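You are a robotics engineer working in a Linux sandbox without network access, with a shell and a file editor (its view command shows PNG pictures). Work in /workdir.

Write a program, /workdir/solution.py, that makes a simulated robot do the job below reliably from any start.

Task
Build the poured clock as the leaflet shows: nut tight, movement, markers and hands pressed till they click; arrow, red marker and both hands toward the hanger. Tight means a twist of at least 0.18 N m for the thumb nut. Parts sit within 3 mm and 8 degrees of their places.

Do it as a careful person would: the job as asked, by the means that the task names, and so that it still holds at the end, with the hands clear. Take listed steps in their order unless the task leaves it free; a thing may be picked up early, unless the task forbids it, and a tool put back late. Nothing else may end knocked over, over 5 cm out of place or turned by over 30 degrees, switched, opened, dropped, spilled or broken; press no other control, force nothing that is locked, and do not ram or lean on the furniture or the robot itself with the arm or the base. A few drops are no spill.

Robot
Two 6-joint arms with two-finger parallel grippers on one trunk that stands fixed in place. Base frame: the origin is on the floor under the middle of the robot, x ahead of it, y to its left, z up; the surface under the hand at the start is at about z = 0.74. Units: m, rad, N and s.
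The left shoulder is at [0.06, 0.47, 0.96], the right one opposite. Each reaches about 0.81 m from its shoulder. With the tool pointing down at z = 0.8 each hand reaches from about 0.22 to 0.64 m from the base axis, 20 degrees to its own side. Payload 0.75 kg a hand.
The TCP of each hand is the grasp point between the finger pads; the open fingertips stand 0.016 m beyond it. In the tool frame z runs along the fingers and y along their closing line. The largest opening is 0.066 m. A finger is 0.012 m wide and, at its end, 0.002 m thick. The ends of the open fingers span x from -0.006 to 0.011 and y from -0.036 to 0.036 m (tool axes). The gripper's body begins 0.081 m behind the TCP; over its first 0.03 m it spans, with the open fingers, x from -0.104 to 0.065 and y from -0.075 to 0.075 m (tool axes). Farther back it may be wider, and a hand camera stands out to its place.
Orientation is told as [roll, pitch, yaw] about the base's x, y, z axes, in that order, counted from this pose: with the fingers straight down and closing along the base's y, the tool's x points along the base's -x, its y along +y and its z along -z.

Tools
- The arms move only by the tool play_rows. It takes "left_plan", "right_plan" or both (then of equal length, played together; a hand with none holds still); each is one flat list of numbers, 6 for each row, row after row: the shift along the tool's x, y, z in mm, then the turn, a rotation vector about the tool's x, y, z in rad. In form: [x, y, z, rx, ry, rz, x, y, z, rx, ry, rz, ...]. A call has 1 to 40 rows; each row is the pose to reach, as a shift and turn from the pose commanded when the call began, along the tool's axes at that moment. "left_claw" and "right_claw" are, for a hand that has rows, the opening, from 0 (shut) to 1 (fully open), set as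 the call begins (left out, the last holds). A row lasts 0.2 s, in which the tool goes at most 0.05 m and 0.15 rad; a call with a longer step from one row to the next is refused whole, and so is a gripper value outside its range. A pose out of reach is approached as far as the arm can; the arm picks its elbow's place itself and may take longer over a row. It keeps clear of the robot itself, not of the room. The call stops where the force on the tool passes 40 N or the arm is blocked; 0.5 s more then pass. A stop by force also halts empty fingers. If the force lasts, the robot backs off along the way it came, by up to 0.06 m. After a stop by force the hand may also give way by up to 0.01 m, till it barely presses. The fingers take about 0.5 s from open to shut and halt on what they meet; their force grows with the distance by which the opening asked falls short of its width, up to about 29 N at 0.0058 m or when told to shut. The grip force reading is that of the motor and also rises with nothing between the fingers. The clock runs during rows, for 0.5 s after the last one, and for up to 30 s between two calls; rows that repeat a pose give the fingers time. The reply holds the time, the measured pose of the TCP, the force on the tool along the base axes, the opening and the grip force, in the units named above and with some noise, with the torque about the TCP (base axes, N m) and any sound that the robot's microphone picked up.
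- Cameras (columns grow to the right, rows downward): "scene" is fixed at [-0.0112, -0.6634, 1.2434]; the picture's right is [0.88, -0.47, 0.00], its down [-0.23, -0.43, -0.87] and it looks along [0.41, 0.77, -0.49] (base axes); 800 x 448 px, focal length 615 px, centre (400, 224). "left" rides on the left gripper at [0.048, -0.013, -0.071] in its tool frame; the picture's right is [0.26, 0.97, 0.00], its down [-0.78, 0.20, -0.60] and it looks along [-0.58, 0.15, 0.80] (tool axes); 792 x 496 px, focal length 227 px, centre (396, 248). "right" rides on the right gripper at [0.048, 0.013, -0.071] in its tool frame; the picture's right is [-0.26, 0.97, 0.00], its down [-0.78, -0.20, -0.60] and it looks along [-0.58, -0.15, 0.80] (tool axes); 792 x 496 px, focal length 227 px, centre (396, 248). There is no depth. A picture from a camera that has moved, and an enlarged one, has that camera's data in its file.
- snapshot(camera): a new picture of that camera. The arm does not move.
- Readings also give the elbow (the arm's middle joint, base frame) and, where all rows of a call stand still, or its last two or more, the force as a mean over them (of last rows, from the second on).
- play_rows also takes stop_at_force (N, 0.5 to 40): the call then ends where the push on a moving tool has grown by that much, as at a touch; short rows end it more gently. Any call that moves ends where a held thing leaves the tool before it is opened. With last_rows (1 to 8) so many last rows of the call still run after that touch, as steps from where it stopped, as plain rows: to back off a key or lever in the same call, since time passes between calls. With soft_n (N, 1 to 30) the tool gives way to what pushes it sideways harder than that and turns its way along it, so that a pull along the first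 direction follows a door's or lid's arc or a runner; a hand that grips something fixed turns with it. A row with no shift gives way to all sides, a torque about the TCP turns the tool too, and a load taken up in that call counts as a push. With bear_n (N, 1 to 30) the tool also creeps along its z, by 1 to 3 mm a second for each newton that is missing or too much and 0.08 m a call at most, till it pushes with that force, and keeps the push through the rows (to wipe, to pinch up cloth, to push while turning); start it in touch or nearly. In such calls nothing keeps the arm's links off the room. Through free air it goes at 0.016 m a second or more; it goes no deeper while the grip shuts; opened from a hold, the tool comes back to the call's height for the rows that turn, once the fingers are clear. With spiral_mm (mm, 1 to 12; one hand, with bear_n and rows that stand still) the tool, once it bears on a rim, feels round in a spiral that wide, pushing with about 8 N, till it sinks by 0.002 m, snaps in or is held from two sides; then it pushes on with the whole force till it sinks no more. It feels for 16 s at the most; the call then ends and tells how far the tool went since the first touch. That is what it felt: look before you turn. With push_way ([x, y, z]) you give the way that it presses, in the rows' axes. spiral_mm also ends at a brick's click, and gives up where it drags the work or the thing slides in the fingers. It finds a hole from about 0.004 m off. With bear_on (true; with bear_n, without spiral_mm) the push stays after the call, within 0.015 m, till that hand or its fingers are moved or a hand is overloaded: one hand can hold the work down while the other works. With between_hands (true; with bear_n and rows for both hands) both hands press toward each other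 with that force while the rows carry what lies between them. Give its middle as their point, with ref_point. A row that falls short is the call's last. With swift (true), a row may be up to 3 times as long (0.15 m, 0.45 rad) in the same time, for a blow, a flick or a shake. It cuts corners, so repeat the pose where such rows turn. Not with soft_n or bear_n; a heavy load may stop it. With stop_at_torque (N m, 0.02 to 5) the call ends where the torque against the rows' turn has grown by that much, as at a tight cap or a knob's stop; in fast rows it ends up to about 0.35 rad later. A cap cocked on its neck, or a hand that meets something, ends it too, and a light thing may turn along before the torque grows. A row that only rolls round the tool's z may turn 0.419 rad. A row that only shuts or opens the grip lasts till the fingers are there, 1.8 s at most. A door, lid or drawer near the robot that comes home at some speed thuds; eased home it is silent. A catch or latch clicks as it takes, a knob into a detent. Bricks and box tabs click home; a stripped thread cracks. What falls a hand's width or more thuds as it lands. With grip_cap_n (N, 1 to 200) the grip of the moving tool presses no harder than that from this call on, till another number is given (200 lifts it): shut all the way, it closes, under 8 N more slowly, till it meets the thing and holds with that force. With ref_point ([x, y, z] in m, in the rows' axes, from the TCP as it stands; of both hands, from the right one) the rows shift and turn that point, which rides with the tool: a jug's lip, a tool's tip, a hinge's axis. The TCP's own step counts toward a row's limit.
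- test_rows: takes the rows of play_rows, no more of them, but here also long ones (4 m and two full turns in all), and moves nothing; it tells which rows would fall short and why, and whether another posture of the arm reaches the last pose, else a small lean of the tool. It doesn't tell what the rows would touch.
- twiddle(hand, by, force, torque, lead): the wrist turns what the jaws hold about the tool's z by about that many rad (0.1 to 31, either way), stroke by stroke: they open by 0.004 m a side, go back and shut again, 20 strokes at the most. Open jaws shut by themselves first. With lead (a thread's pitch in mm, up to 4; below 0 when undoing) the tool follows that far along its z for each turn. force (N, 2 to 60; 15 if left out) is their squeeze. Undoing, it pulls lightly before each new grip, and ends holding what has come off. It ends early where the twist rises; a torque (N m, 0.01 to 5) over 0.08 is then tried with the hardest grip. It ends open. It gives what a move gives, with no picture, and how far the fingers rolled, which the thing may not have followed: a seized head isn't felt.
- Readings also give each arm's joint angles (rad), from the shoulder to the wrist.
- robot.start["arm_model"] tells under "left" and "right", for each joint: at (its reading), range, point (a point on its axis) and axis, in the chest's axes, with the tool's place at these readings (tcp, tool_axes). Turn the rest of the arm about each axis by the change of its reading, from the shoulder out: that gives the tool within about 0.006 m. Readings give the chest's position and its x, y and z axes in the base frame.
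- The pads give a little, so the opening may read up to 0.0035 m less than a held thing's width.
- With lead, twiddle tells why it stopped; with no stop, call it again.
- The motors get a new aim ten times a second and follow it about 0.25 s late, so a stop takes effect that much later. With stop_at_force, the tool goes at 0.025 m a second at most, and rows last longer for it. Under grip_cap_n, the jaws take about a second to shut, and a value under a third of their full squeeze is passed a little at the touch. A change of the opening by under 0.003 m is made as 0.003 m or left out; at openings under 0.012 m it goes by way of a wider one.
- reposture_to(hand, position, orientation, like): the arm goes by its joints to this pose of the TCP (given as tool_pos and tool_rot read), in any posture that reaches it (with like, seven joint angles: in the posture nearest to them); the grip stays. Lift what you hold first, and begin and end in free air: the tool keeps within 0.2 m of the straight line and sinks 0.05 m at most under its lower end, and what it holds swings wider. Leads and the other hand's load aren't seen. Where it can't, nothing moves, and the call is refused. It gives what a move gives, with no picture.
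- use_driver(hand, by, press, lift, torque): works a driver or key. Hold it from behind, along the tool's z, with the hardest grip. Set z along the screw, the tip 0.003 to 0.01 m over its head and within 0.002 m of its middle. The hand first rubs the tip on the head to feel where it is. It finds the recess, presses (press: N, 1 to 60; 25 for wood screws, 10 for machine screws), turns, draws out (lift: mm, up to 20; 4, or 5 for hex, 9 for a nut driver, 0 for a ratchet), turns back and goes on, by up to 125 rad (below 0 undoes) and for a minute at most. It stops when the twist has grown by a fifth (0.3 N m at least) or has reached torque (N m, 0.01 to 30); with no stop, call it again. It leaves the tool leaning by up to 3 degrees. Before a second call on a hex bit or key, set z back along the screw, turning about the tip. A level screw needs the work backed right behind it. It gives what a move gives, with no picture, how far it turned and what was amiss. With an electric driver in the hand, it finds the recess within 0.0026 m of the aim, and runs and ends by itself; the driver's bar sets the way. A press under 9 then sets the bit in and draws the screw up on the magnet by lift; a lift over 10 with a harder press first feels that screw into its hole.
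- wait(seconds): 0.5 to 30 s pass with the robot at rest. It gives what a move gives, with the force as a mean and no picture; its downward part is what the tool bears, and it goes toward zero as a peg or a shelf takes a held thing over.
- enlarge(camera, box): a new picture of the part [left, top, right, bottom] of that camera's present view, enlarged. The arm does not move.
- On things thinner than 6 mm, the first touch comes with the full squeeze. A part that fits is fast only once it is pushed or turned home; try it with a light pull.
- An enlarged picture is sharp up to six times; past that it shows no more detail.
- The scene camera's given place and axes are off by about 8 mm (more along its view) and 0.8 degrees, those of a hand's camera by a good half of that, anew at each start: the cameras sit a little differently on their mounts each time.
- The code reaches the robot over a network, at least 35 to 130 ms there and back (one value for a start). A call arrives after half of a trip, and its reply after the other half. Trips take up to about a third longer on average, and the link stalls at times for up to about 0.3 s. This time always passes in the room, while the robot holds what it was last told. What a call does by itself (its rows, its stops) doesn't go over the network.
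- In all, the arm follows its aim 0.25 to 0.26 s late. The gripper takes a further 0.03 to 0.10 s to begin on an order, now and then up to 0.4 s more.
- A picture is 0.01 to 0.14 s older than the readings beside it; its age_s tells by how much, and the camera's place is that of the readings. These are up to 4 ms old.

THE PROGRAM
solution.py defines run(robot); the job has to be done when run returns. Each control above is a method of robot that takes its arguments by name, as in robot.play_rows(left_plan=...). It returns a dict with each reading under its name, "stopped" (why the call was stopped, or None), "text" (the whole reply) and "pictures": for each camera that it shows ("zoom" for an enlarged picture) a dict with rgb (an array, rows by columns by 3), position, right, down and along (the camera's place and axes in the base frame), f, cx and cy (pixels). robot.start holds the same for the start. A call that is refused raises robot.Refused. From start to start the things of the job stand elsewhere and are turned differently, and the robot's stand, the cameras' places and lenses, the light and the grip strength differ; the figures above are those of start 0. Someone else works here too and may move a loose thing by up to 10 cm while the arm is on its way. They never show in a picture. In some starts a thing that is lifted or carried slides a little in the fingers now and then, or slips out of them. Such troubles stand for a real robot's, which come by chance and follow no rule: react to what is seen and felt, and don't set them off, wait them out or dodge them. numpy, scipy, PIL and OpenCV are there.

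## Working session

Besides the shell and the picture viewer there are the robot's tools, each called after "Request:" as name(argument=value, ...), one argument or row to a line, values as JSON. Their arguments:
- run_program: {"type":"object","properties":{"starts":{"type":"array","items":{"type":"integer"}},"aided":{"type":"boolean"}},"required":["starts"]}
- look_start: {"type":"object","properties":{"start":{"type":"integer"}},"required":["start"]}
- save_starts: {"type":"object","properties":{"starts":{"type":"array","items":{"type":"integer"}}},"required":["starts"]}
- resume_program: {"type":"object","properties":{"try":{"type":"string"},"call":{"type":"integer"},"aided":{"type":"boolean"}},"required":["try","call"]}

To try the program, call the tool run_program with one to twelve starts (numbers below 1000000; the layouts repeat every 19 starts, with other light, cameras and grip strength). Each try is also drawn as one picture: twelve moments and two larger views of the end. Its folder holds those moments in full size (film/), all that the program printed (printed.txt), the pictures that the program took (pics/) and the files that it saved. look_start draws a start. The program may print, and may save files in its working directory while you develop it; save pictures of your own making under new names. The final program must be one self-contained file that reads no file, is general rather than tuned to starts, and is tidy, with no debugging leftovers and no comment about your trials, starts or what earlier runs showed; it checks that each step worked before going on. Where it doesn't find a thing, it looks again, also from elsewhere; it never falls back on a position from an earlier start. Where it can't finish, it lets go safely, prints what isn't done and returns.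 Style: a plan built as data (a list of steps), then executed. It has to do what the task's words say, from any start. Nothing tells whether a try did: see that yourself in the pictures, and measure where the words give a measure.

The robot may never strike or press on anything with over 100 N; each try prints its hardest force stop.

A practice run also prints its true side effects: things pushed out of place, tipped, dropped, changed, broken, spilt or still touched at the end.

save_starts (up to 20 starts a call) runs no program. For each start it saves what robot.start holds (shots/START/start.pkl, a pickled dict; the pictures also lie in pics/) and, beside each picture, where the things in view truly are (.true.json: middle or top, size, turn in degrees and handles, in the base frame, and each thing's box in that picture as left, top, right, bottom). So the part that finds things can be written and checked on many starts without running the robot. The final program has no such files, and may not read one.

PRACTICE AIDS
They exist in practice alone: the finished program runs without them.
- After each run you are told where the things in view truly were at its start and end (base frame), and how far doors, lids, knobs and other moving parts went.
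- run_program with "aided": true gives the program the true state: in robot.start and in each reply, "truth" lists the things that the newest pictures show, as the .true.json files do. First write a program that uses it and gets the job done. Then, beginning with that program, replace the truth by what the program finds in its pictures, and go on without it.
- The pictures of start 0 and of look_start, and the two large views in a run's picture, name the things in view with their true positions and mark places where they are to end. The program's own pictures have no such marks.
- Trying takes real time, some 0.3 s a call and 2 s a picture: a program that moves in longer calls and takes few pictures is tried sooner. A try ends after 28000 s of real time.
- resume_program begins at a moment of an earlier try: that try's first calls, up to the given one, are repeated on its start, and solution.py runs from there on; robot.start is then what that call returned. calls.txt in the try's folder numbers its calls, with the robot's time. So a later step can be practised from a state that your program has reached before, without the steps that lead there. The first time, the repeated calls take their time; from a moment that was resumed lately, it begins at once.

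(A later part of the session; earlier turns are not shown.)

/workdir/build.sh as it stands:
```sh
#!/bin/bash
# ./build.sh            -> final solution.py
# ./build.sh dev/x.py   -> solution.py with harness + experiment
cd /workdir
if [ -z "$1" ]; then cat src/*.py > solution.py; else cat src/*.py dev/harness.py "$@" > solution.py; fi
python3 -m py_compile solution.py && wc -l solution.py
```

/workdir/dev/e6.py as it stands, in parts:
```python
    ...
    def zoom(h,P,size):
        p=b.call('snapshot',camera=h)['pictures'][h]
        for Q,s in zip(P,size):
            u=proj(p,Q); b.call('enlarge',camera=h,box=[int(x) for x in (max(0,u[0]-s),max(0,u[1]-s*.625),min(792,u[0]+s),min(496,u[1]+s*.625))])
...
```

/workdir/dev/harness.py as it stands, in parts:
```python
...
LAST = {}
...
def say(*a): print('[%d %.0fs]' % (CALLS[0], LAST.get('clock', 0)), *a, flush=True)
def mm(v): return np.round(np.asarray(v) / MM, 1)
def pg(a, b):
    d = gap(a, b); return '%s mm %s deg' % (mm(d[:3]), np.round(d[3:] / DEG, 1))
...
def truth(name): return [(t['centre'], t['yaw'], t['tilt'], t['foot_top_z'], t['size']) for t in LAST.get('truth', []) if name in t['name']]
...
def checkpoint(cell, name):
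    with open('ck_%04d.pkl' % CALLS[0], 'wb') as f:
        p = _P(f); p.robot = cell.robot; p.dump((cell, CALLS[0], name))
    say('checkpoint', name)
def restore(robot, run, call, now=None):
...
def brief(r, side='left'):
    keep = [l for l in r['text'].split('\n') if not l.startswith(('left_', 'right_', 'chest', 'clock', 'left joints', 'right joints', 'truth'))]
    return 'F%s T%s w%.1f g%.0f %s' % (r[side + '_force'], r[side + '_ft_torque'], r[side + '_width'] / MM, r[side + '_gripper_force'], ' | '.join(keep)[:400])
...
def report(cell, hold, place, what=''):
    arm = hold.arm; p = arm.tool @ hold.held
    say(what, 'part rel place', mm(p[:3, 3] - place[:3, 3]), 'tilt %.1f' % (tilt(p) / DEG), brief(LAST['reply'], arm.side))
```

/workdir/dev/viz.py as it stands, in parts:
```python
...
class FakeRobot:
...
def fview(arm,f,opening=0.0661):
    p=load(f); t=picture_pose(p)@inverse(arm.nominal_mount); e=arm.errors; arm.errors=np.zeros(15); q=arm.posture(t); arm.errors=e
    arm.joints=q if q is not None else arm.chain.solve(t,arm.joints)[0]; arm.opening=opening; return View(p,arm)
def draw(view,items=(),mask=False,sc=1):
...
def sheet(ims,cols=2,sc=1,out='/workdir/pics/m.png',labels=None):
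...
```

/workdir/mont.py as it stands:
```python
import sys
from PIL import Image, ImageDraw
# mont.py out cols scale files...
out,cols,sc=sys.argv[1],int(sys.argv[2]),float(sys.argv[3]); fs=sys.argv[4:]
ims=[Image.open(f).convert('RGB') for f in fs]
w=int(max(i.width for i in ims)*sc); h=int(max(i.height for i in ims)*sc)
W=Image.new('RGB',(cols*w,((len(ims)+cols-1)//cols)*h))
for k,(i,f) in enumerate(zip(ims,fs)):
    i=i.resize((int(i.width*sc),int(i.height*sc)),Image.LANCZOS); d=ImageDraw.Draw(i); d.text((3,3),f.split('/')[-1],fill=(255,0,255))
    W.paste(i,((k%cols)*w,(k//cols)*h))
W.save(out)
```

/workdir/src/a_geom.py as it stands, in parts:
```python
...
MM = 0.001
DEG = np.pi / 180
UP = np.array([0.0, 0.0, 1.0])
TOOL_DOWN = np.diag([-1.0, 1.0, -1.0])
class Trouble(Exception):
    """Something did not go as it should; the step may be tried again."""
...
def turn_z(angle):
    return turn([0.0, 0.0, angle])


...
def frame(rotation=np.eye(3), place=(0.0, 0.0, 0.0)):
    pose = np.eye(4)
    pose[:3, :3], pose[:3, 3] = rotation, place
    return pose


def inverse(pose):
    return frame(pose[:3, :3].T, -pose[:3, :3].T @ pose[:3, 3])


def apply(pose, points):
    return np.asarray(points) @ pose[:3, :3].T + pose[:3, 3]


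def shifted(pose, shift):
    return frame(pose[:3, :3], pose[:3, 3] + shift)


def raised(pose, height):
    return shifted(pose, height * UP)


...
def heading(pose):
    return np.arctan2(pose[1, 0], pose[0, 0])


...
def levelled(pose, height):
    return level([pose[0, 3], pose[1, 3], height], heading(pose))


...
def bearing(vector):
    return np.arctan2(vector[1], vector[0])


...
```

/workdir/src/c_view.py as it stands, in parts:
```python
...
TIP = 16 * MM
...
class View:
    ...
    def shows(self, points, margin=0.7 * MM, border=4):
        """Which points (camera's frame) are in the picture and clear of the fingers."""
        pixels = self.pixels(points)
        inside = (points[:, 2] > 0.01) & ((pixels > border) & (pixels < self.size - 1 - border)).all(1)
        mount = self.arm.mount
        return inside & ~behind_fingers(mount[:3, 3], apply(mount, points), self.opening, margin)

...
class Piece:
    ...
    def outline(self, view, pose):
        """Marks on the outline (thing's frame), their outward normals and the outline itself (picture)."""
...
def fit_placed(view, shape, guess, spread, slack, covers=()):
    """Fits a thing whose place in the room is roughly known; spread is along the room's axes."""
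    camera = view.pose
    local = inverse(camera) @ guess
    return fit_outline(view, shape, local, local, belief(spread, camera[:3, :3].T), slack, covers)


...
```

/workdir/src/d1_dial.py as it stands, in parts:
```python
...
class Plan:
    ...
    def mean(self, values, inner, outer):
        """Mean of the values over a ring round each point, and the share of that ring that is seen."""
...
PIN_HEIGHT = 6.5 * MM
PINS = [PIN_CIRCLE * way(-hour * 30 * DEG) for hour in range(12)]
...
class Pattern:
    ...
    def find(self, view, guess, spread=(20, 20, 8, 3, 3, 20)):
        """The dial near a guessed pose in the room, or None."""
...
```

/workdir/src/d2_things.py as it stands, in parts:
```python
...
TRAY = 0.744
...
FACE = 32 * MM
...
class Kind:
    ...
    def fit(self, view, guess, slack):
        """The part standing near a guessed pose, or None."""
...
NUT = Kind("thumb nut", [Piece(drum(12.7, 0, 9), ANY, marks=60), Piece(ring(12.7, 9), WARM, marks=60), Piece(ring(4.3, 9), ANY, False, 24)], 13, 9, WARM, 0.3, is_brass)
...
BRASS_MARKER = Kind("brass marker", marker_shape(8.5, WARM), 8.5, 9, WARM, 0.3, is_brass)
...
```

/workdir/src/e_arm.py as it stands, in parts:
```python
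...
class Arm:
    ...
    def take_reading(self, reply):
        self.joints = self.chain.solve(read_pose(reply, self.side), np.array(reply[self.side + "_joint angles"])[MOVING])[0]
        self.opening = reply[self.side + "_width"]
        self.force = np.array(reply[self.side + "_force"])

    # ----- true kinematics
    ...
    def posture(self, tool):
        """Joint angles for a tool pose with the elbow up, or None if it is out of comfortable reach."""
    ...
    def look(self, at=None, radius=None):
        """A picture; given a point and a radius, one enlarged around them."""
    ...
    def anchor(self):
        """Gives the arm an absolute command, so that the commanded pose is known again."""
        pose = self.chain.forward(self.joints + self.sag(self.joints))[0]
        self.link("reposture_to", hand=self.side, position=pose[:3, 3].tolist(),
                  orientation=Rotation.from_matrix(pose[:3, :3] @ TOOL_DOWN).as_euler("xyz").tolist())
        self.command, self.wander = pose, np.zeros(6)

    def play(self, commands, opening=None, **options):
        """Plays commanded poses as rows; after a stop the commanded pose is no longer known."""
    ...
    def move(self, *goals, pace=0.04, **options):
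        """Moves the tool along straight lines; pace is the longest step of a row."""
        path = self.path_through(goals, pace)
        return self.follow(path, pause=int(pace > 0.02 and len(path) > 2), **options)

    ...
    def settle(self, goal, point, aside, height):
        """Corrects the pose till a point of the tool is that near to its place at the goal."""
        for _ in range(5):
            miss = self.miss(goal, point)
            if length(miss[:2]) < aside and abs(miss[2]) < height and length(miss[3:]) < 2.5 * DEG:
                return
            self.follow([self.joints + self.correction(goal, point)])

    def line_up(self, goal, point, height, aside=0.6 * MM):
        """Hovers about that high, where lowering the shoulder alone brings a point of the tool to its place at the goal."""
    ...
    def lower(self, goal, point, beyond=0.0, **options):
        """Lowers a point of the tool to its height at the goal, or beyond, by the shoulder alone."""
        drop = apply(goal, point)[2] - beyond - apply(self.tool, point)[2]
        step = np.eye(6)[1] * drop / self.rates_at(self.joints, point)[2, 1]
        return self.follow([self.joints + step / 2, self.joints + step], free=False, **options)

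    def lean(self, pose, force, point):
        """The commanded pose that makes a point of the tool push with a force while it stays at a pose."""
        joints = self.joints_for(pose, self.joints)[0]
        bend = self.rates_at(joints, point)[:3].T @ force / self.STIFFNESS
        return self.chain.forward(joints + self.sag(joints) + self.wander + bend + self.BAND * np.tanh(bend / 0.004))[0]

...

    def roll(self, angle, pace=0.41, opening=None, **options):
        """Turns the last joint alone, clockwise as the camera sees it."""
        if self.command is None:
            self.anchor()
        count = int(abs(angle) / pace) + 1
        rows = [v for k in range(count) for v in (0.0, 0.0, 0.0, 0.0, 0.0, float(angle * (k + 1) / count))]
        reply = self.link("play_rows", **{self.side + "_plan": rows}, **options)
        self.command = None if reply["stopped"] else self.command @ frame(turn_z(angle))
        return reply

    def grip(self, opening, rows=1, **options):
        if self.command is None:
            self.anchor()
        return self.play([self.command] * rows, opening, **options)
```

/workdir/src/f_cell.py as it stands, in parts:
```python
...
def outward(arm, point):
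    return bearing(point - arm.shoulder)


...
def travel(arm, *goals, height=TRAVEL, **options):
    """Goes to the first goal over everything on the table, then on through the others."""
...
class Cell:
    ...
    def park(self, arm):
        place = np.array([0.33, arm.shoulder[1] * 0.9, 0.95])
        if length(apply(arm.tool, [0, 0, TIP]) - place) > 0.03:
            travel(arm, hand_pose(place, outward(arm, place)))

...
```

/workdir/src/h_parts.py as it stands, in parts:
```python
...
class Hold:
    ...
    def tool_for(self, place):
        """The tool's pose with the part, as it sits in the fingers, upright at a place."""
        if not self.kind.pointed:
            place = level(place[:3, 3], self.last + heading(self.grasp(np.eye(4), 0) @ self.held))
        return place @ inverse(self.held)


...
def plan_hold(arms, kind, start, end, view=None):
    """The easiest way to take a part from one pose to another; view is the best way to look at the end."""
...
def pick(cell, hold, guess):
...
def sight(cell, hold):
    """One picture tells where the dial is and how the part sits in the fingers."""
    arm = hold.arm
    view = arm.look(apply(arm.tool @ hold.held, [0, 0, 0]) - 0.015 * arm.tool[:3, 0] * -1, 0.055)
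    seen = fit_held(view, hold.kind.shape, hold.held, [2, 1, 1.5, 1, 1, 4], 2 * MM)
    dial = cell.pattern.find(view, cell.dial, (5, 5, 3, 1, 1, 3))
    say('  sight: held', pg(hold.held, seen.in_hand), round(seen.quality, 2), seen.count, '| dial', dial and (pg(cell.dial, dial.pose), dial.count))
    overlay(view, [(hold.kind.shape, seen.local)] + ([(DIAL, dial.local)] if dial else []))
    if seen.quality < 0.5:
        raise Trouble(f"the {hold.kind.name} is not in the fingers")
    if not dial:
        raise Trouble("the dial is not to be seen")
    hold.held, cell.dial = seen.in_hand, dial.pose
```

Request:
resume_program(
  try="022_start0",
  call=239,
  aided=true,
)

```text
start 0: the program ran to its end; ended at 310 s after 29 calls; force stops 0; side effects: none; picture: runs/023_start0/film.png
truly, at the start (base frame, m): clock case middle [0.391, 0.11, 0.753], turned -78.0 degrees; poured dial middle [0.447, 0.381, 0.792], turned -81.0 degrees; rubber washer middle [0.442, -0.126, 0.754], turned 89.0 degrees; clock movement middle [0.291, 0.356, 0.771], turned -81.0 degrees; thumb nut middle [0.496, -0.149, 0.748], turned -31.0 degrees; twelve marker middle [0.285, -0.224, 0.75], turned 89.0 degrees; hour marker middle [0.334, -0.277, 0.75], turned 89.0 degrees; hour marker middle [0.287, -0.12, 0.75], turned 89.0 degrees; quarter marker middle [0.336, -0.173, 0.75], turned 89.0 degrees; hour marker middle [0.385, -0.226, 0.75], turned 89.0 degrees; hour marker middle [0.284, -0.276, 0.75], turned 89.0 degrees; quarter marker middle [0.387, -0.122, 0.75], turned 89.0 degrees; hour marker middle [0.286, -0.172, 0.75], turned 89.0 degrees; hour marker middle [0.335, -0.225, 0.75], turned 89.0 degrees; quarter marker middle [0.384, -0.278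, 0.75], turned 89.0 degrees; hour marker middle [0.337, -0.121, 0.75], turned 89.0 degrees
truly, at the end (base frame, m): clock case middle [0.351, 0.091, 0.753], turned -75.0 degrees; poured dial middle [0.328, 0.085, 0.77], turned -75.0 degrees; rubber washer middle [0.328, 0.084, 0.774], turned 71.0 degrees; clock movement middle [0.324, 0.084, 0.775], turned -75.0 degrees; thumb nut middle [0.328, 0.085, 0.78], turned -105.0 degrees; twelve marker middle [0.285, -0.224, 0.75], turned 89.0 degrees; hour marker middle [0.334, -0.277, 0.75], turned 89.0 degrees; hour marker middle [0.287, -0.12, 0.75], turned 89.0 degrees; quarter marker middle [0.336, -0.173, 0.75], turned 89.0 degrees; hour marker middle [0.385, -0.226, 0.75], turned 89.0 degrees; hour marker middle [0.284, -0.276, 0.75], turned 89.0 degrees; quarter marker middle [0.387, -0.122, 0.75], turned 89.0 degrees; hour marker middle [0.286, -0.172, 0.75], turned 89.0 degrees; hour marker middle [0.335, -0.225, 0.75], turned 89.0 degrees; quarter marker middle [0.384, -0.278, 0.75], turned 89.0 degrees; hour marker middle [0.337, -0.121, 0.75], turned 89.0 degrees
1 289s] dial [ 0.3  0.8 -0.1] mm [-0.2  0.1  0. ] deg 194
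[241 289s] nut [0.7 0.3 3.8] mm [0.1 0.2 0.1] deg 0.74 [([0.342, 0.066, 0.78], -46.0, 0, [0.776, 0.785], [0.026, 0.026, 0.009])] [([0.341, 0.066, 0.77], -66.0, 0, [0.761, 0.778], [0.2, 0.2, 0.017])]
[244 291s] lean F[4.3, -6.0, 16.1] T[0.1, 0.13, 0.03] w24.6 g29 
[245 292s] roll F[2.3, -4.4, 12.7] T[0.07, 0.1, 0.26] w24.9 g29  2.61 [-46.0, -66.0]
[246 293s] roll F[3.9, -5.6, 14.7] T[-0.03, -0.08, 0.25] w24.6 g28  2.469 [-46.0, -66.0]
[247 294s] roll F[-1.3, 3.1, 14.7] T[-0.26, -0.21, 0.13] w23.8 g28  2.311 [-46.0, -66.0]
[248 294s] roll F[3.1, -1.4, 16.9] T[0.05, -0.19, 0.41] w23.2 g29  2.174 [-50.0, -66.0]
[248 294s] checkpoint turning
[249 295s] roll F[1.7, -1.2, 16.4] T[0.09, -0.14, 0.38] w23.2 g30  2.019 [-58.0, -66.0]
[250 296s] roll F[2.0, -1.8, 15.1] T[0.0, 0.03, 0.55] w23.2 g29  1.878 [-65.0, -66.0]
[251 297s] roll F[-1.0, 3.2, 14.4] T[-0.16, -0.26, 0.51] w23.2 g29  1.726 [-73.0, -66.0]
[252 298s] roll F[2.6, -0.8, 11.0] T[-0.03, -0.15, 0.56] w23.2 g29  1.574 [-81.0, -67.0]
[253 298s] roll F[2.7, -2.2, 12.1] T[-0.09, -0.19, 0.63] w23.5 g29  1.427 [-88.0, -67.0]
[254 299s] roll F[2.3, -2.6, 10.8] T[0.01, -0.11, 0.57] w23.8 g29  1.275 [-94.0, -68.0]
[255 300s] roll F[5.0, -6.5, 9.9] T[0.04, -0.02, 0.58] w24.4 g29  1.123 [-97.0, -69.0]
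[256 301s] roll F[6.1, -6.8, 12.3] T[0.08, 0.19, 0.51] w24.6 g29  0.973 [-99.0, -70.0]
[257 301s] roll F[3.9, -4.6, 11.2] T[0.02, 0.26, 0.28] w23.8 g29  0.821 [-101.0, -71.0]
[258 302s] roll F[4.8, -5.8, 11.4] T[0.07, 0.18, 0.35] w22.9 g29  0.673 [-102.0, -73.0]
[259 303s] roll F[2.2, -4.0, 11.1] T[0.03, -0.04, 0.4] w22.6 g29  0.524 [-105.0, -75.0]
[260 304s] roll F[-4.4, 0.5, 19.4] T[0.87, -0.63, 0.22] w0.0 g8  0.364 [-105.0, -75.0]
[261 305s] roll F[0.8, -1.9, 1.3] T[0.1, 0.13, -0.04] w0.0 g22 stopped in row 1 (left hand): the held thing left the tool; the commanded pose is now the measured one 0.33 [-106.0, -75.0]
[263 306s] roll F[1.4, -0.9, -1.5] T[0.07, 0.02, 0.1] w0.0 g21  0.189 [-106.0, -75.0]
[264 307s] roll F[1.4, -2.6, -1.8] T[-0.03, -0.01, 0.12] w0.0 g21  0.043 [-105.0, -75.0]
[265 308s] roll F[0.4, -3.4, -1.3] T[0.1, 0.01, 0.04] w0.0 g22  -0.116 [-105.0, -75.0]
[268 310s] dial [-12.2  18.1   0.1] mm [ 0.3  0.1 -9.3] deg 175
[268 310s] nut [0.8 0.3 3.8] mm [-0.2 -0.2  0.1] deg 0.73 [([0.328, 0.085, 0.78], -105.0, 0, [0.776, 0.785], [0.026, 0.026, 0.009])] [([0.328, 0.085, 0.77], -75.0, 0, [0.761, 0.778], [0.2, 0.2, 0.017])]
[268 310s] end; real 108 s
```

```bash
cd /workdir
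python3 - <<'EOF'
p='/workdir/src/e_arm.py'; s=open(p).read()
s=s.replace("def roll(self, angle, pace=0.41, opening=None, **options):","def roll(self, angle, pace=0.41, **options):")
s=s.replace('''        self.force = np.array(reply[self.side + "_force"])
''','''        self.twist = -reply[self.side + "_ft_torque"][2] * -1
''').replace('''-reply[self.side + "_ft_torque"][2] * -1''','''reply[self.side + "_ft_torque"][2]''')
open(p,'w').write(s)
EOF
cat >> src/h_parts.py <<'EOF'


def look_at_nut(cell, arm, height):
    """Where the nut is on the spindle, given about how high it stands over the dial."""
    view = arm.look(cell.dial[:3, 3], 0.055)
    dial = cell.pattern.find(view, cell.dial, (8, 8, 3, 1, 1, 20))
    if not dial:
        raise Trouble("the dial is not to be seen")
    cell.dial = dial.pose
    fits = [fit_placed(view, NUT.shape, raised(cell.dial, height + lift), [0.8, 0.8, 3, 1, 1, 1], 2 * MM) for lift in (0, 3 * MM, -3 * MM)]
    seen = max(fits, key=lambda fit: fit.quality)
    say('  nut', pg(cell.dial, seen.pose), round(seen.quality, 2), truth('thumb'), truth('poured')[:1])
    if seen.quality < 0.5:
        raise Trouble("the nut is not on the spindle")
    return seen.pose[:3, 3]


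def tighten_nut(cell):
    """Screws the nut down in long strokes of the wrist, pressing on it so that the case holds still."""
    arm, tips, wound = cell.left, np.array([0, 0, TIP]), 2.75

    def over(nut, height=2.5 * MM):
        pose = frame(turn_z(outward(arm, nut)) @ TOOL_DOWN, nut + (height + TIP) * UP)
        return pose @ frame(turn_z(arm.posture(pose)[5] - wound))

    def take_hold(nut):
        arm.settle(over(nut), tips, 1.3 * MM, 1.3 * MM)
        arm.grip(0, grip_cap_n=200)
        if not 21 * MM < arm.opening < 27 * MM:
            raise Trouble("the fingers missed the nut")
        arm.push(14, tips)

    def wind_back():
        arm.push(0, tips, opening=0.036)
        arm.roll(arm.joints[5] - wound)

    cell.park(cell.right)
    travel(arm, over(cell.dial[:3, 3], 0.04), opening=0.042)
    nut = look_at_nut(cell, arm, 9 * MM)
    arm.move(over(nut, 3.5 * MM), pace=0.012, opening=0.036)
    friction = []
    for _ in range(14):
        height = nut[2] - cell.dial[2, 3]
        take_hold(nut)
        near_seat = height < 5.6 * MM
        stopped = arm.roll(2 * wound, 0.25 if near_seat else 0.41, stop_at_torque=0.15)["stopped"]
        say('  stroke', brief(LAST['reply']), arm.joints[5])
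        if not stopped:
            friction += [] if near_seat else [arm.twist]
        elif near_seat and arm.joints[5] > -1.9 and nip_up(arm, tips, np.median(friction or [0.15])):
            arm.push(0, tips, opening=0.036)
            arm.move(raised(arm.tool, 0.04), pace=0.02)
            look_at_nut(cell, arm, 4 * MM)
            return
        wind_back()
        nut = look_at_nut(cell, arm, max(height - 1 * MM, 4 * MM))
    raise Trouble("the nut does not get tight")


def nip_up(arm, tips, friction):
    """Turns the seated nut in small steps till the twist, less the wrist's friction, is well over what is asked."""
    arm.push(15, tips)
    twists, narrowest = [0.0], arm.opening
    for _ in range(9):
        arm.roll(0.1)
        twists.append(arm.twist - friction)
        narrowest = min(narrowest, arm.opening)
        say('  nip', brief(LAST['reply']), round(twists[-1], 2), [t[1] for t in truth('thumb') + truth('poured')[:1]])
        slipping = arm.opening > narrowest + 0.7 * MM and max(twists) > 0.25
        if np.mean(twists[-2:]) > 0.29 or slipping:
            return True
    return np.mean(twists[-4:]) > 0.22
EOF
python3 - <<'EOF'
p='/workdir/src/e_arm.py'; s=open(p).read()
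s=s.replace('''    def roll(self''','''    def push(self, force, point, **options):
        """Bears straight down with a point of the tool, and goes on doing so."""
        if self.command is None:
            self.anchor()
        return self.play([self.lean(self.tool, -force * UP, point)], **options)

    def roll(self''')
open(p,'w').write(s)
EOF
cat > dev/x11.py <<'EOF'
def experiment(robot):
    cell = restore(robot, '019_start0', 149); arm = cell.right
    left_dial = shifted(raised(cell.case, FACE), [-0.0002, -0.002, 0]); d = left_dial[:2, 3] - cell.dial[:2, 3]; say(d, heading(left_dial) - heading(cell.dial))
    arm.errors[6:8] += d; cell.parts = [(k, shifted(p, np.r_[d, 0])) for k, p in cell.parts]; cell.dial = left_dial
    tighten_nut(cell); cell.park(cell.left); checkpoint(cell, 'tight')
    kind = BRASS_MARKER
    m = levelled(next(p for kk, p in cell.parts if kk is kind), TRAY); seat = lambda: cell.dial @ frame(place=PINS[9])
    hold = plan_hold([arm], kind, m, seat(), bearing(seat()[:3, 3] - cell.dial[:3, 3])); say(hold.pitch / DEG, hold.first / DEG, hold.last / DEG, hold.cost)
    pick(cell, hold, m)
    travel(arm, hold.tool_for(raised(seat(), 0.013))); sight(cell, hold); point = hold.held[:3, 3]
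    cell.hold = hold; arm.grip(0); checkpoint(cell, 'marker over')
    for off in ((3, 0), (0, 2.2), (-2.2, 0), (0, -1.5), (1.5, 0), (0, 0)):
        goal = hold.tool_for(shifted(seat(), np.r_[np.array(off) * MM, PIN_HEIGHT]))
        arm.line_up(goal, point, 3 * MM); report(cell, hold, seat(), 'lined %s' % (off,))
        arm.lower(goal, point, 5 * MM); report(cell, hold, seat(), '   down')
    sight(cell, hold); report(cell, hold, seat())
    for f in (5, 10, 15, 20, 25, 30):
        arm.push(f, point); report(cell, hold, seat(), f)
    sight(cell, hold); report(cell, hold, seat()); say(truth('quarter'))
    arm.push(0, point, opening=0.031); arm.move(raised(arm.tool, 0.03)); arm.look(seat()[:3, 3], 0.03); say(truth('quarter'))
    arm.grip(0.04); checkpoint(cell, 'one')
EOF
./build.sh dev/x11.py
```

```text
1538 solution.py
```

Request:
resume_program(
  try="019_start0",
  call=149,
  aided=true,
)

```text
start 0: the program ran to its end; ended at 319 s after 118 calls; force stops 0; side effects: clock dial is still touched; clock mark3 is still touched; picture: runs/024_start0/film.png
truly, at the start (base frame, m): clock case middle [0.391, 0.11, 0.753], turned -78.0 degrees; poured dial middle [0.447, 0.381, 0.792], turned -81.0 degrees; rubber washer middle [0.442, -0.126, 0.754], turned 89.0 degrees; clock movement middle [0.291, 0.356, 0.771], turned -81.0 degrees; thumb nut middle [0.496, -0.149, 0.748], turned -31.0 degrees; twelve marker middle [0.285, -0.224, 0.75], turned 89.0 degrees; hour marker middle [0.334, -0.277, 0.75], turned 89.0 degrees; hour marker middle [0.287, -0.12, 0.75], turned 89.0 degrees; quarter marker middle [0.336, -0.173, 0.75], turned 89.0 degrees; hour marker middle [0.385, -0.226, 0.75], turned 89.0 degrees; hour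 marker middle [0.284, -0.276, 0.75], turned 89.0 degrees; quarter marker middle [0.387, -0.122, 0.75], turned 89.0 degrees; hour marker middle [0.286, -0.172, 0.75], turned 89.0 degrees; hour marker middle [0.335, -0.225, 0.75], turned 89.0 degrees; quarter marker middle [0.384, -0.278, 0.75], turned 89.0 degrees; hour marker middle [0.337, -0.121, 0.75], turned 89.0 degrees
truly, at the end (base frame, m): clock case middle [0.362, 0.075, 0.753], turned -64.0 degrees; poured dial middle [0.34, 0.065, 0.769], turned -64.0 degrees; rubber washer middle [0.341, 0.065, 0.774], turned 95.0 degrees; clock movement middle [0.336, 0.063, 0.775], turned -64.0 degrees; thumb nut middle [0.341, 0.065, 0.78], turned -63.0 degrees; twelve marker middle [0.285, -0.224, 0.75], turned 89.0 degrees; hour marker middle [0.334, -0.277, 0.75], turned 89.0 degrees; hour marker middle [0.287, -0.12, 0.75], turned 89.0 degrees; quarter marker middle [0.301, 0.121, 0.781], turned 126.0 degrees; hour marker middle [0.385, -0.226, 0.75], turned 89.0 degrees; hour marker middle [0.284, -0.276, 0.75], turned 89.0 degrees; quarter marker middle [0.387, -0.122, 0.75], turned 89.0 degrees; hour marker middle [0.286, -0.172, 0.75], turned 89.0 degrees; hour marker middle [0.335, -0.225, 0.75], turned 89.0 degrees; quarter marker middle [0.384, -0.278, 0.75], turned 89.0 degrees; hour marker middle [0.337, -0.121, 0.75], turned 89.0 degrees
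 313s] lined (0, 0) part rel place [-0.2 -2.   7.6] tilt 0.9 F[-1.4, -5.6, -1.7] T[0.12, -0.04, 0.07] w15.7 g29 
[258 314s]    down part rel place [-0.9 -2.2  5.2] tilt 0.8 F[1.0, -0.7, 3.0] T[-0.1, 0.06, -0.03] w15.7 g29 
[259 314s]   sight: held [-0.1  0.1  0.3] mm [-0.1 -0.1  1. ] deg 1.0 14 | dial ('[ 0.  -0.1  0.1] mm [ 0.  -0.   0.1] deg', 136)
[259 314s]  part rel place [-0.9 -1.9  4.9] tilt 0.8 F[1.0, -0.7, 3.0] T[-0.1, 0.06, -0.03] w15.7 g29 
[260 315s] 5 part rel place [-1.2 -2.5  4.5] tilt 0.7 F[4.7, 10.4, 7.3] T[-0.03, -0.03, 0.0] w15.7 g29 
[261 316s] 10 part rel place [-3.  -6.6  0.8] tilt 0.2 F[2.4, 3.6, 13.2] T[0.16, -0.11, 0.02] w15.9 g29 
[262 317s] 15 part rel place [-3.1 -8.9  0.2] tilt 0.7 F[5.1, 9.1, 15.9] T[0.3, -0.16, 0.01] w15.7 g29 
[263 317s] 20 part rel place [ -4.9 -13.7  -3. ] tilt 1.8 F[1.7, 2.7, 20.0] T[0.34, -0.18, -0.02] w15.7 g29 
[264 318s] 25 part rel place [ -5.  -15.   -2.9] tilt 2.2 F[3.6, 7.8, 25.0] T[0.48, -0.18, -0.07] w15.7 g29 
[265 319s] 30 part rel place [ -5.9 -16.2  -3.1] tilt 2.6 F[8.2, 18.6, 27.7] T[0.54, -0.24, -0.11] w15.7 g29 
[266 319s]   sight: held [0.4 0.  0.2] mm [-0.  -0.   0.1] deg 0.5 7 | dial ('[ 0.1 -0.2 -0.6] mm [-0.  -0.2  0.3] deg', 67)
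[266 319s]  part rel place [ -5.8 -16.1  -2.7] tilt 2.5 F[8.2, 18.6, 27.7] T[0.54, -0.24, -0.11] w15.7 g29 
[266 319s] [([0.301, 0.121, 0.781], 126.0, 72, [0.769, 0.793], [0.017, 0.017, 0.011]), ([0.387, -0.122, 0.75], 89.0, 0, [0.744, 0.755], [0.017, 0.017, 0.011]), ([0.384, -0.278, 0.75], 89.0, 0, [0.744, 0.755], [0.017, 0.017, 0.011])]
Traceback (most recent call last):
  File "solution.py", line 1512, in run
    try: experiment(robot)
         ~~~~~~~~~~^^^^^^^
  File "solution.py", line 1537, in experiment
    arm.push(0, point, opening=0.031); arm.move(raised(arm.tool, 0.03)); arm.look(seat()[:3, 3], 0.03); say(truth('quarter'))
    ~~~~~~~~^^^^^^^^^^^^^^^^^^^^^^^^^
  File "solution.py", line 1046, in push
    return self.play([self.lean(self.tool, -force * UP, point)], **options)
           ~~~~~~~~~^^^^^^^^^^^^^^^^^^^^^^^^^^^^^^^^^^^^^^^^^^^^^^^^^^^^^^^
  File "solution.py", line 925, in play
    reply = self.link("play_rows", **arguments)
  File "solution.py", line 1459, in _dev_link
    r = _link(self, name, **a); CALLS[0] += 1
  File "solution.py", line 1117, in link
    raise Trouble(f"{name} was refused: {refusal}") from None
<run_path>.Trouble: play_rows was refused: row 1 steps farther than a row can; nothing moved

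[266 319s] end; real 447 s
```

```bash
cd /workdir && cut -c1-200 runs/024_start0/printed.txt
```

```text
[149 0s] [-0.0238  0.0017] 0.0034491921280255244
[152 179s]   nut [ 0.8  0.1 11.6] mm [ 0.   0.1 -0. ] deg 0.75 [([0.342, 0.064, 0.788], -15.0, 0, [0.784, 0.793], [0.026, 0.026, 0.009])] [([0.342, 0.064, 0.77], -65.0, 0, [0.761, 0.778], [0.2, 0.2, 0
[157 189s]   stroke F[-1.2, 0.1, 15.6] T[-0.11, -0.01, 0.19] w23.2 g29  -2.7364925113075604
[160 193s]   nut [ 0.8 -0.  10.5] mm [-0.1  0.  -0. ] deg 0.81 [([0.342, 0.064, 0.787], 29.0, 0, [0.782, 0.791], [0.026, 0.026, 0.009])] [([0.342, 0.064, 0.77], -65.0, 0, [0.761, 0.778], [0.2, 0.2, 0.
[165 200s]   stroke F[3.5, -5.4, 12.3] T[0.08, -0.02, 0.12] w23.2 g29  -2.733176512292073
[168 205s]   nut [0.8 0.  9.3] mm [-0.1  0.2  0.1] deg 0.76 [([0.343, 0.064, 0.786], 74.0, 0, [0.781, 0.79], [0.026, 0.026, 0.009])] [([0.342, 0.063, 0.77], -65.0, 0, [0.761, 0.778], [0.2, 0.2, 0.017]
[171 210s]   stroke F[0.6, 0.4, 12.6] T[-0.13, -0.1, 0.15] w23.2 g28  -2.740829815474335
[174 214s]   nut [ 1.  -0.   8.3] mm [-0.1 -0.1 -0.2] deg 0.77 [([0.342, 0.064, 0.785], 118.0, 0, [0.78, 0.789], [0.026, 0.026, 0.009])] [([0.341, 0.064, 0.77], -65.0, 0, [0.761, 0.778], [0.2, 0.2, 0.
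[178 221s]   stroke F[2.8, -4.9, 13.7] T[-0.1, -0.05, 0.15] w23.2 g29  -2.7286649592978343
[181 225s]   nut [0.9 0.  7.2] mm [-0.1  0.3  0.1] deg 0.74 [([0.341, 0.065, 0.784], 164.0, 0, [0.779, 0.788], [0.026, 0.026, 0.009])] [([0.341, 0.064, 0.77], -65.0, 0, [0.761, 0.778], [0.2, 0.2, 0.01
[185 232s]   stroke F[3.7, -4.7, 12.2] T[0.06, 0.03, 0.17] w23.2 g28  -2.709668031526075
[188 236s]   nut [0.5 0.  6.2] mm [ 0.  -0.1 -0. ] deg 0.77 [([0.342, 0.065, 0.783], -150.0, 0, [0.778, 0.787], [0.026, 0.026, 0.009])] [([0.342, 0.065, 0.77], -65.0, 0, [0.761, 0.778], [0.2, 0.2, 0.0
[192 245s]   stroke F[2.5, -4.8, 16.1] T[0.04, 0.09, 0.14] w23.2 g29  -2.7198730809907077
[195 249s]   nut [0.4 0.2 4.9] mm [-0.   0.2  0.2] deg 0.74 [([0.341, 0.065, 0.781], -105.0, 0, [0.777, 0.786], [0.026, 0.026, 0.009])] [([0.341, 0.065, 0.77], -65.0, 0, [0.761, 0.778], [0.2, 0.2, 0.0
[200 260s]   stroke F[3.6, -3.0, 0.2] T[0.09, 0.09, -0.28] w23.2 g29 stopped in row 22 (left hand): the torque grew by the amount asked; the commanded pose is now the measured one -2.2248261721454994
[204 264s]   nut [0.4 0.2 4.1] mm [-0.1 -0.1 -0. ] deg 0.8 [([0.341, 0.065, 0.78], -32.0, 0, [0.776, 0.785], [0.026, 0.026, 0.009])] [([0.341, 0.065, 0.77], -64.0, 0, [0.761, 0.778], [0.2, 0.2, 0.017]
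[209 269s]   stroke F[1.1, -0.8, 1.7] T[0.02, 0.11, -0.27] w23.2 g29 stopped in row 4 (left hand): the torque grew by the amount asked; the commanded pose is now the measured one 2.3898382576083206
[212 272s]   nip F[1.9, -2.7, 16.4] T[-0.1, 0.03, 0.43] w23.2 g30  0.28 [-42.0, -64.0]
[213 272s]   nip F[-1.0, 0.3, 16.0] T[-0.2, -0.05, 0.41] w23.2 g29  0.26 [-48.0, -64.0]
[214 273s]   nip F[-1.5, 1.3, 17.3] T[-0.27, -0.14, 0.43] w23.2 g29  0.28 [-53.0, -64.0]
[215 274s]   nip F[-1.3, 1.5, 16.1] T[-0.27, -0.16, 0.44] w23.2 g29  0.29 [-58.0, -64.0]
[216 274s]   nip F[-1.5, 1.7, 16.3] T[-0.26, -0.23, 0.47] w23.2 g29  0.32 [-63.0, -64.0]
[219 277s]   nut [0.3 0.4 3.9] mm [ 0.2  0.1 -0. ] deg 0.77 [([0.341, 0.065, 0.78], -63.0, 0, [0.776, 0.785], [0.026, 0.026, 0.009])] [([0.341, 0.065, 0.77], -64.0, 0, [0.761, 0.778], [0.2, 0.2, 0.017
[220 280s] checkpoint tight
[220 280s] 24.0 59.99999999999999 70.0 1.6239769227968848
[222 283s]   located [-0.6 -0.1 -0.5] mm [ 0.4 -0.2  2.1] deg 0.85
[225 286s]   at grasp [ 0.9 -0.5  0.3] mm [-0.1 -0.2 -0.2] deg
[226 286s]   gripped F[-1.5, -1.1, 1.4] T[-0.01, -0.05, -0.02] w15.7 g29  [-0.3 -1.4 -0.4] mm [-0.6  0.  -0.1] deg
[228 290s]   sight: held [ 0.2 -0.2 -0.2] mm [ 0.   0.1 -0.4] deg 1.0 13 | dial ('[ 0.8 -1.1  0.7] mm [-0.  -0.1 -0.3] deg', 150)
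[229 291s] checkpoint marker over
[231 292s] lined (3, 0) part rel place [ 3.5  1.5 14.3] tilt 0.7 F[0.2, -0.5, -0.8] T[0.1, 0.02, -0.06] w15.7 g29 
[232 293s]    down part rel place [ 2.9 -0.5  4.9] tilt 0.3 F[-1.0, -1.4, 4.1] T[-0.1, 0.08, -0.03] w15.7 g29 
[234 295s] lined (0, 2.2) part rel place [0.5 3.2 9.3] tilt 1.2 F[5.4, 12.9, -3.7] T[-0.08, 0.07, 0.07] w15.7 g29 
[235 296s]    down part rel place [-0.1  0.3  4.4] tilt 0.8 F[-4.0, -10.8, 3.5] T[0.09, -0.03, 0.05] w15.7 g29 
[240 300s] lined (-2.2, 0) part rel place [-1.3 -0.6 11. ] tilt 1.2 F[-0.1, -2.2, -1.0] T[-0.09, 0.07, 0.09] w15.7 g29 
[241 301s]    down part rel place [-0.8 -0.4  9. ] tilt 1.1 F[1.0, 1.2, 2.6] T[-0.1, 0.08, 0.05] w15.7 g29 
[245 304s] lined (0, -1.5) part rel place [ 0.4 -0.2 11.4] tilt 1.0 F[1.2, 3.6, -1.6] T[0.08, -0.01, -0.06] w15.7 g29 
[246 305s]    down part rel place [-0.5 -2.8  5. ] tilt 0.5 F[-0.9, -5.0, 3.6] T[0.03, -0.04, 0.06] w15.7 g29 
[251 308s] lined (1.5, 0) part rel place [ 2.6 -1.2  7.4] tilt 0.8 F[4.3, 8.1, -1.0] T[-0.11, 0.06, 0.02] w15.7 g30 
[252 309s]    down part rel place [ 1.3 -2.6  4.9] tilt 0.6 F[-2.9, -8.6, 3.6] T[0.09, -0.06, 0.06] w15.7 g29 
[257 313s] lined (0, 0) part rel place [-0.2 -2.   7.6] tilt 0.9 F[-1.4, -5.6, -1.7] T[0.12, -0.04, 0.07] w15.7 g29 
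[258 314s]    down part rel place [-0.9 -2.2  5.2] tilt 0.8 F[1.0, -0.7, 3.0] T[-0.1, 0.06, -0.03] w15.7 g29 
[259 314s]   sight: held [-0.1  0.1  0.3] mm [-0.1 -0.1  1. ] deg 1.0 14 | dial ('[ 0.  -0.1  0.1] mm [ 0.  -0.   0.1] deg', 136)
[259 314s]  part rel place [-0.9 -1.9  4.9] tilt 0.8 F[1.0, -0.7, 3.0] T[-0.1, 0.06, -0.03] w15.7 g29 
[260 315s] 5 part rel place [-1.2 -2.5  4.5] tilt 0.7 F[4.7, 10.4, 7.3] T[-0.03, -0.03, 0.0] w15.7 g29 
[261 316s] 10 part rel place [-3.  -6.6  0.8] tilt 0.2 F[2.4, 3.6, 13.2] T[0.16, -0.11, 0.02] w15.9 g29 
[262 317s] 15 part rel place [-3.1 -8.9  0.2] tilt 0.7 F[5.1, 9.1, 15.9] T[0.3, -0.16, 0.01] w15.7 g29 
[263 317s] 20 part rel place [ -4.9 -13.7  -3. ] tilt 1.8 F[1.7, 2.7, 20.0] T[0.34, -0.18, -0.02] w15.7 g29 
[264 318s] 25 part rel place [ -5.  -15.   -2.9] tilt 2.2 F[3.6, 7.8, 25.0] T[0.48, -0.18, -0.07] w15.7 g29 
[265 319s] 30 part rel place [ -5.9 -16.2  -3.1] tilt 2.6 F[8.2, 18.6, 27.7] T[0.54, -0.24, -0.11] w15.7 g29 
[266 319s]   sight: held [0.4 0.  0.2] mm [-0.  -0.   0.1] deg 0.5 7 | dial ('[ 0.1 -0.2 -0.6] mm [-0.  -0.2  0.3] deg', 67)
[266 319s]  part rel place [ -5.8 -16.1  -2.7] tilt 2.5 F[8.2, 18.6, 27.7] T[0.54, -0.24, -0.11] w15.7 g29 
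[266 319s] [([0.301, 0.121, 0.781], 126.0, 72, [0.769, 0.793], [0.017, 0.017, 0.011]), ([0.387, -0.122, 0.75], 89.0, 0, [0.744, 0.755], [0.017, 0.017, 0.011]), ([0.384, -0.278, 0.75], 89.0, 0, [0.744,
Traceback (most recent call last):
  File "solution.py", line 1512, in run
    try: experiment(robot)
         ~~~~~~~~~~^^^^^^^
  File "solution.py", line 1537, in experiment
    arm.push(0, point, opening=0.031); arm.move(raised(arm.tool, 0.03)); arm.look(seat()[:3, 3], 0.03); say(truth('quarter'))
    ~~~~~~~~^^^^^^^^^^^^^^^^^^^^^^^^^
  File "solution.py", line 1046, in push
    return self.play([self.lean(self.tool, -force * UP, point)], **options)
           ~~~~~~~~~^^^^^^^^^^^^^^^^^^^^^^^^^^^^^^^^^^^^^^^^^^^^^^^^^^^^^^^
  File "solution.py", line 925, in play
    reply = self.link("play_rows", **arguments)
  File "solution.py", line 1459, in _dev_link
    r = _link(self, name, **a); CALLS[0] += 1
  File "solution.py", line 1117, in link
    raise Trouble(f"{name} was refused: {refusal}") from None
<run_path>.Trouble: play_rows was refused: row 1 steps farther than a row can; nothing moved

[266 319s] end; real 447 s
```

```bash
cd /workdir && python3 mont.py pics/m.png 2 1 runs/024_start0/ov_0222.png runs/024_start0/ov_0228.png runs/024_start0/ov_0259.png runs/024_start0/ov_0266.png
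```

```text
(no output)
```

View /workdir/pics/m.png

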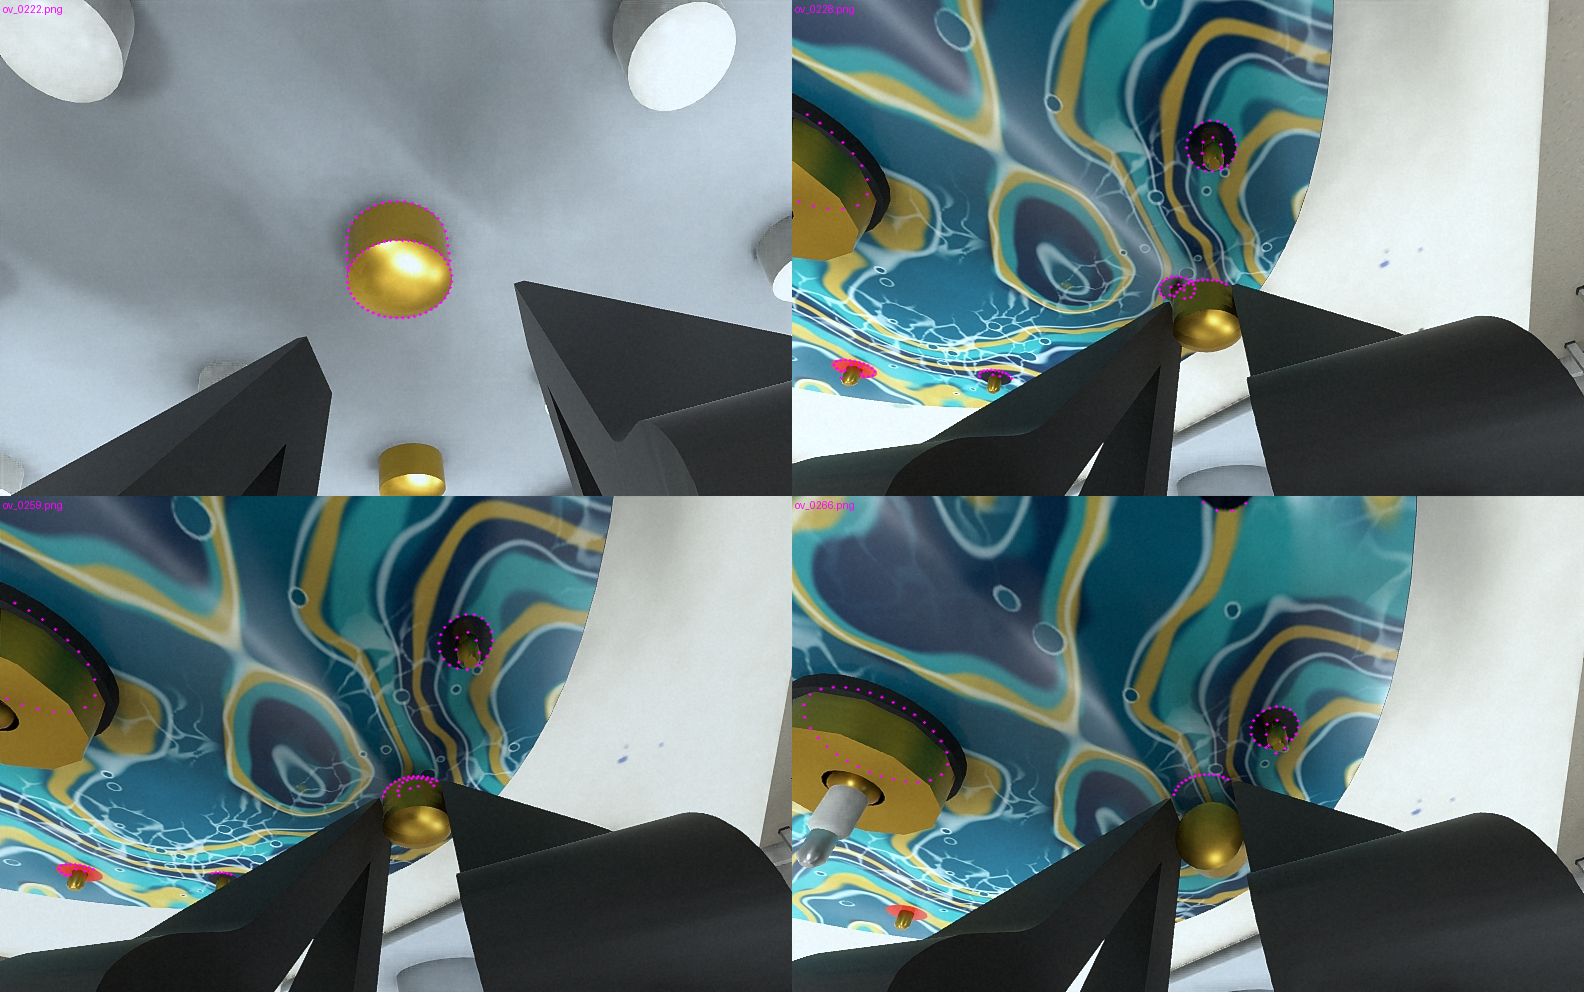

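```bash
cd /workdir && ls runs/024_start0/pics | tail -12; cat > dev/t1.py <<'EOF'
exec(open('/workdir/dev/viz.py').read()); exec(open('/workdir/dev/harness.py').read())
robot=FakeRobot(0)
cell=restore(robot,'024_start0',229); arm=cell.right; hold=cell.hold
f=sorted(glob.glob('runs/024_start0/pics/*zoom.png'))[-3]
v=fview(arm,f,0.0157); loc=inverse(arm.mount)@hold.held
print(mm(hold.held[:3,3]),mm(arm.mount[:3,3]))
for piece in hold.kind.shape:
    p,n,loop=piece.outline(v,loc); print(v.shows(apply(loc,p)).astype(int)); print(mm(apply(hold.held,p))[::6])
im=draw(v,[(hold.kind.shape,loc)],mask=True,sc=2); sheet([im],1)
EOF
python3 dev/t1.py
```

```text
247_zoom.json
247_zoom.png
262_zoom.json
262_zoom.png
266_zoom.json
266_zoom.png
272_zoom.json
272_zoom.png
305_zoom.json
305_zoom.png
312_zoom.json
312_zoom.png
[ 3.  -0.2 19.9] [ 44.3  18.5 -72.8]
[0 0 0 0 0 0 0 0 0 0 0 0 0 0 0 0 0 0 0 0 0 0 0 0 0 1 1 1 1 1 1 1 1 1 1 1 1 1 0 0 0 0 0 0 0 0 0 0]
[[-3.5  7.6 12.9]
 [-8.3  0.5 15. ]
 [-5.7 -6.5 13.9]
 [ 2.1 -8.4 11.8]
 [ 6.7 -7.6 18.3]
 [10.8 -0.7 16.5]
 [ 8.6  5.8 17.4]
 [ 1.6  8.3 18.7]]
[0 0 0 0 0 0 0 0 0 0 0 0 0 0 0 0 0 0 0 0 0 0 0 0 0 0 0 0 0 0 0 0 0 0 0 0 0 0 0 0 0 0 0 0 0 0 0 0]
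[[-3.3  7.7 12.8]
 [-7.5  2.7 14. ]
 [-7.4 -3.2 14. ]
 [-3.9 -7.8 13.1]
 [ 3.2 -7.6 10. ]
 [ 7.  -2.4  8.3]
 [ 6.7  2.8  8.4]
 [ 3.6  7.   9.8]]
```

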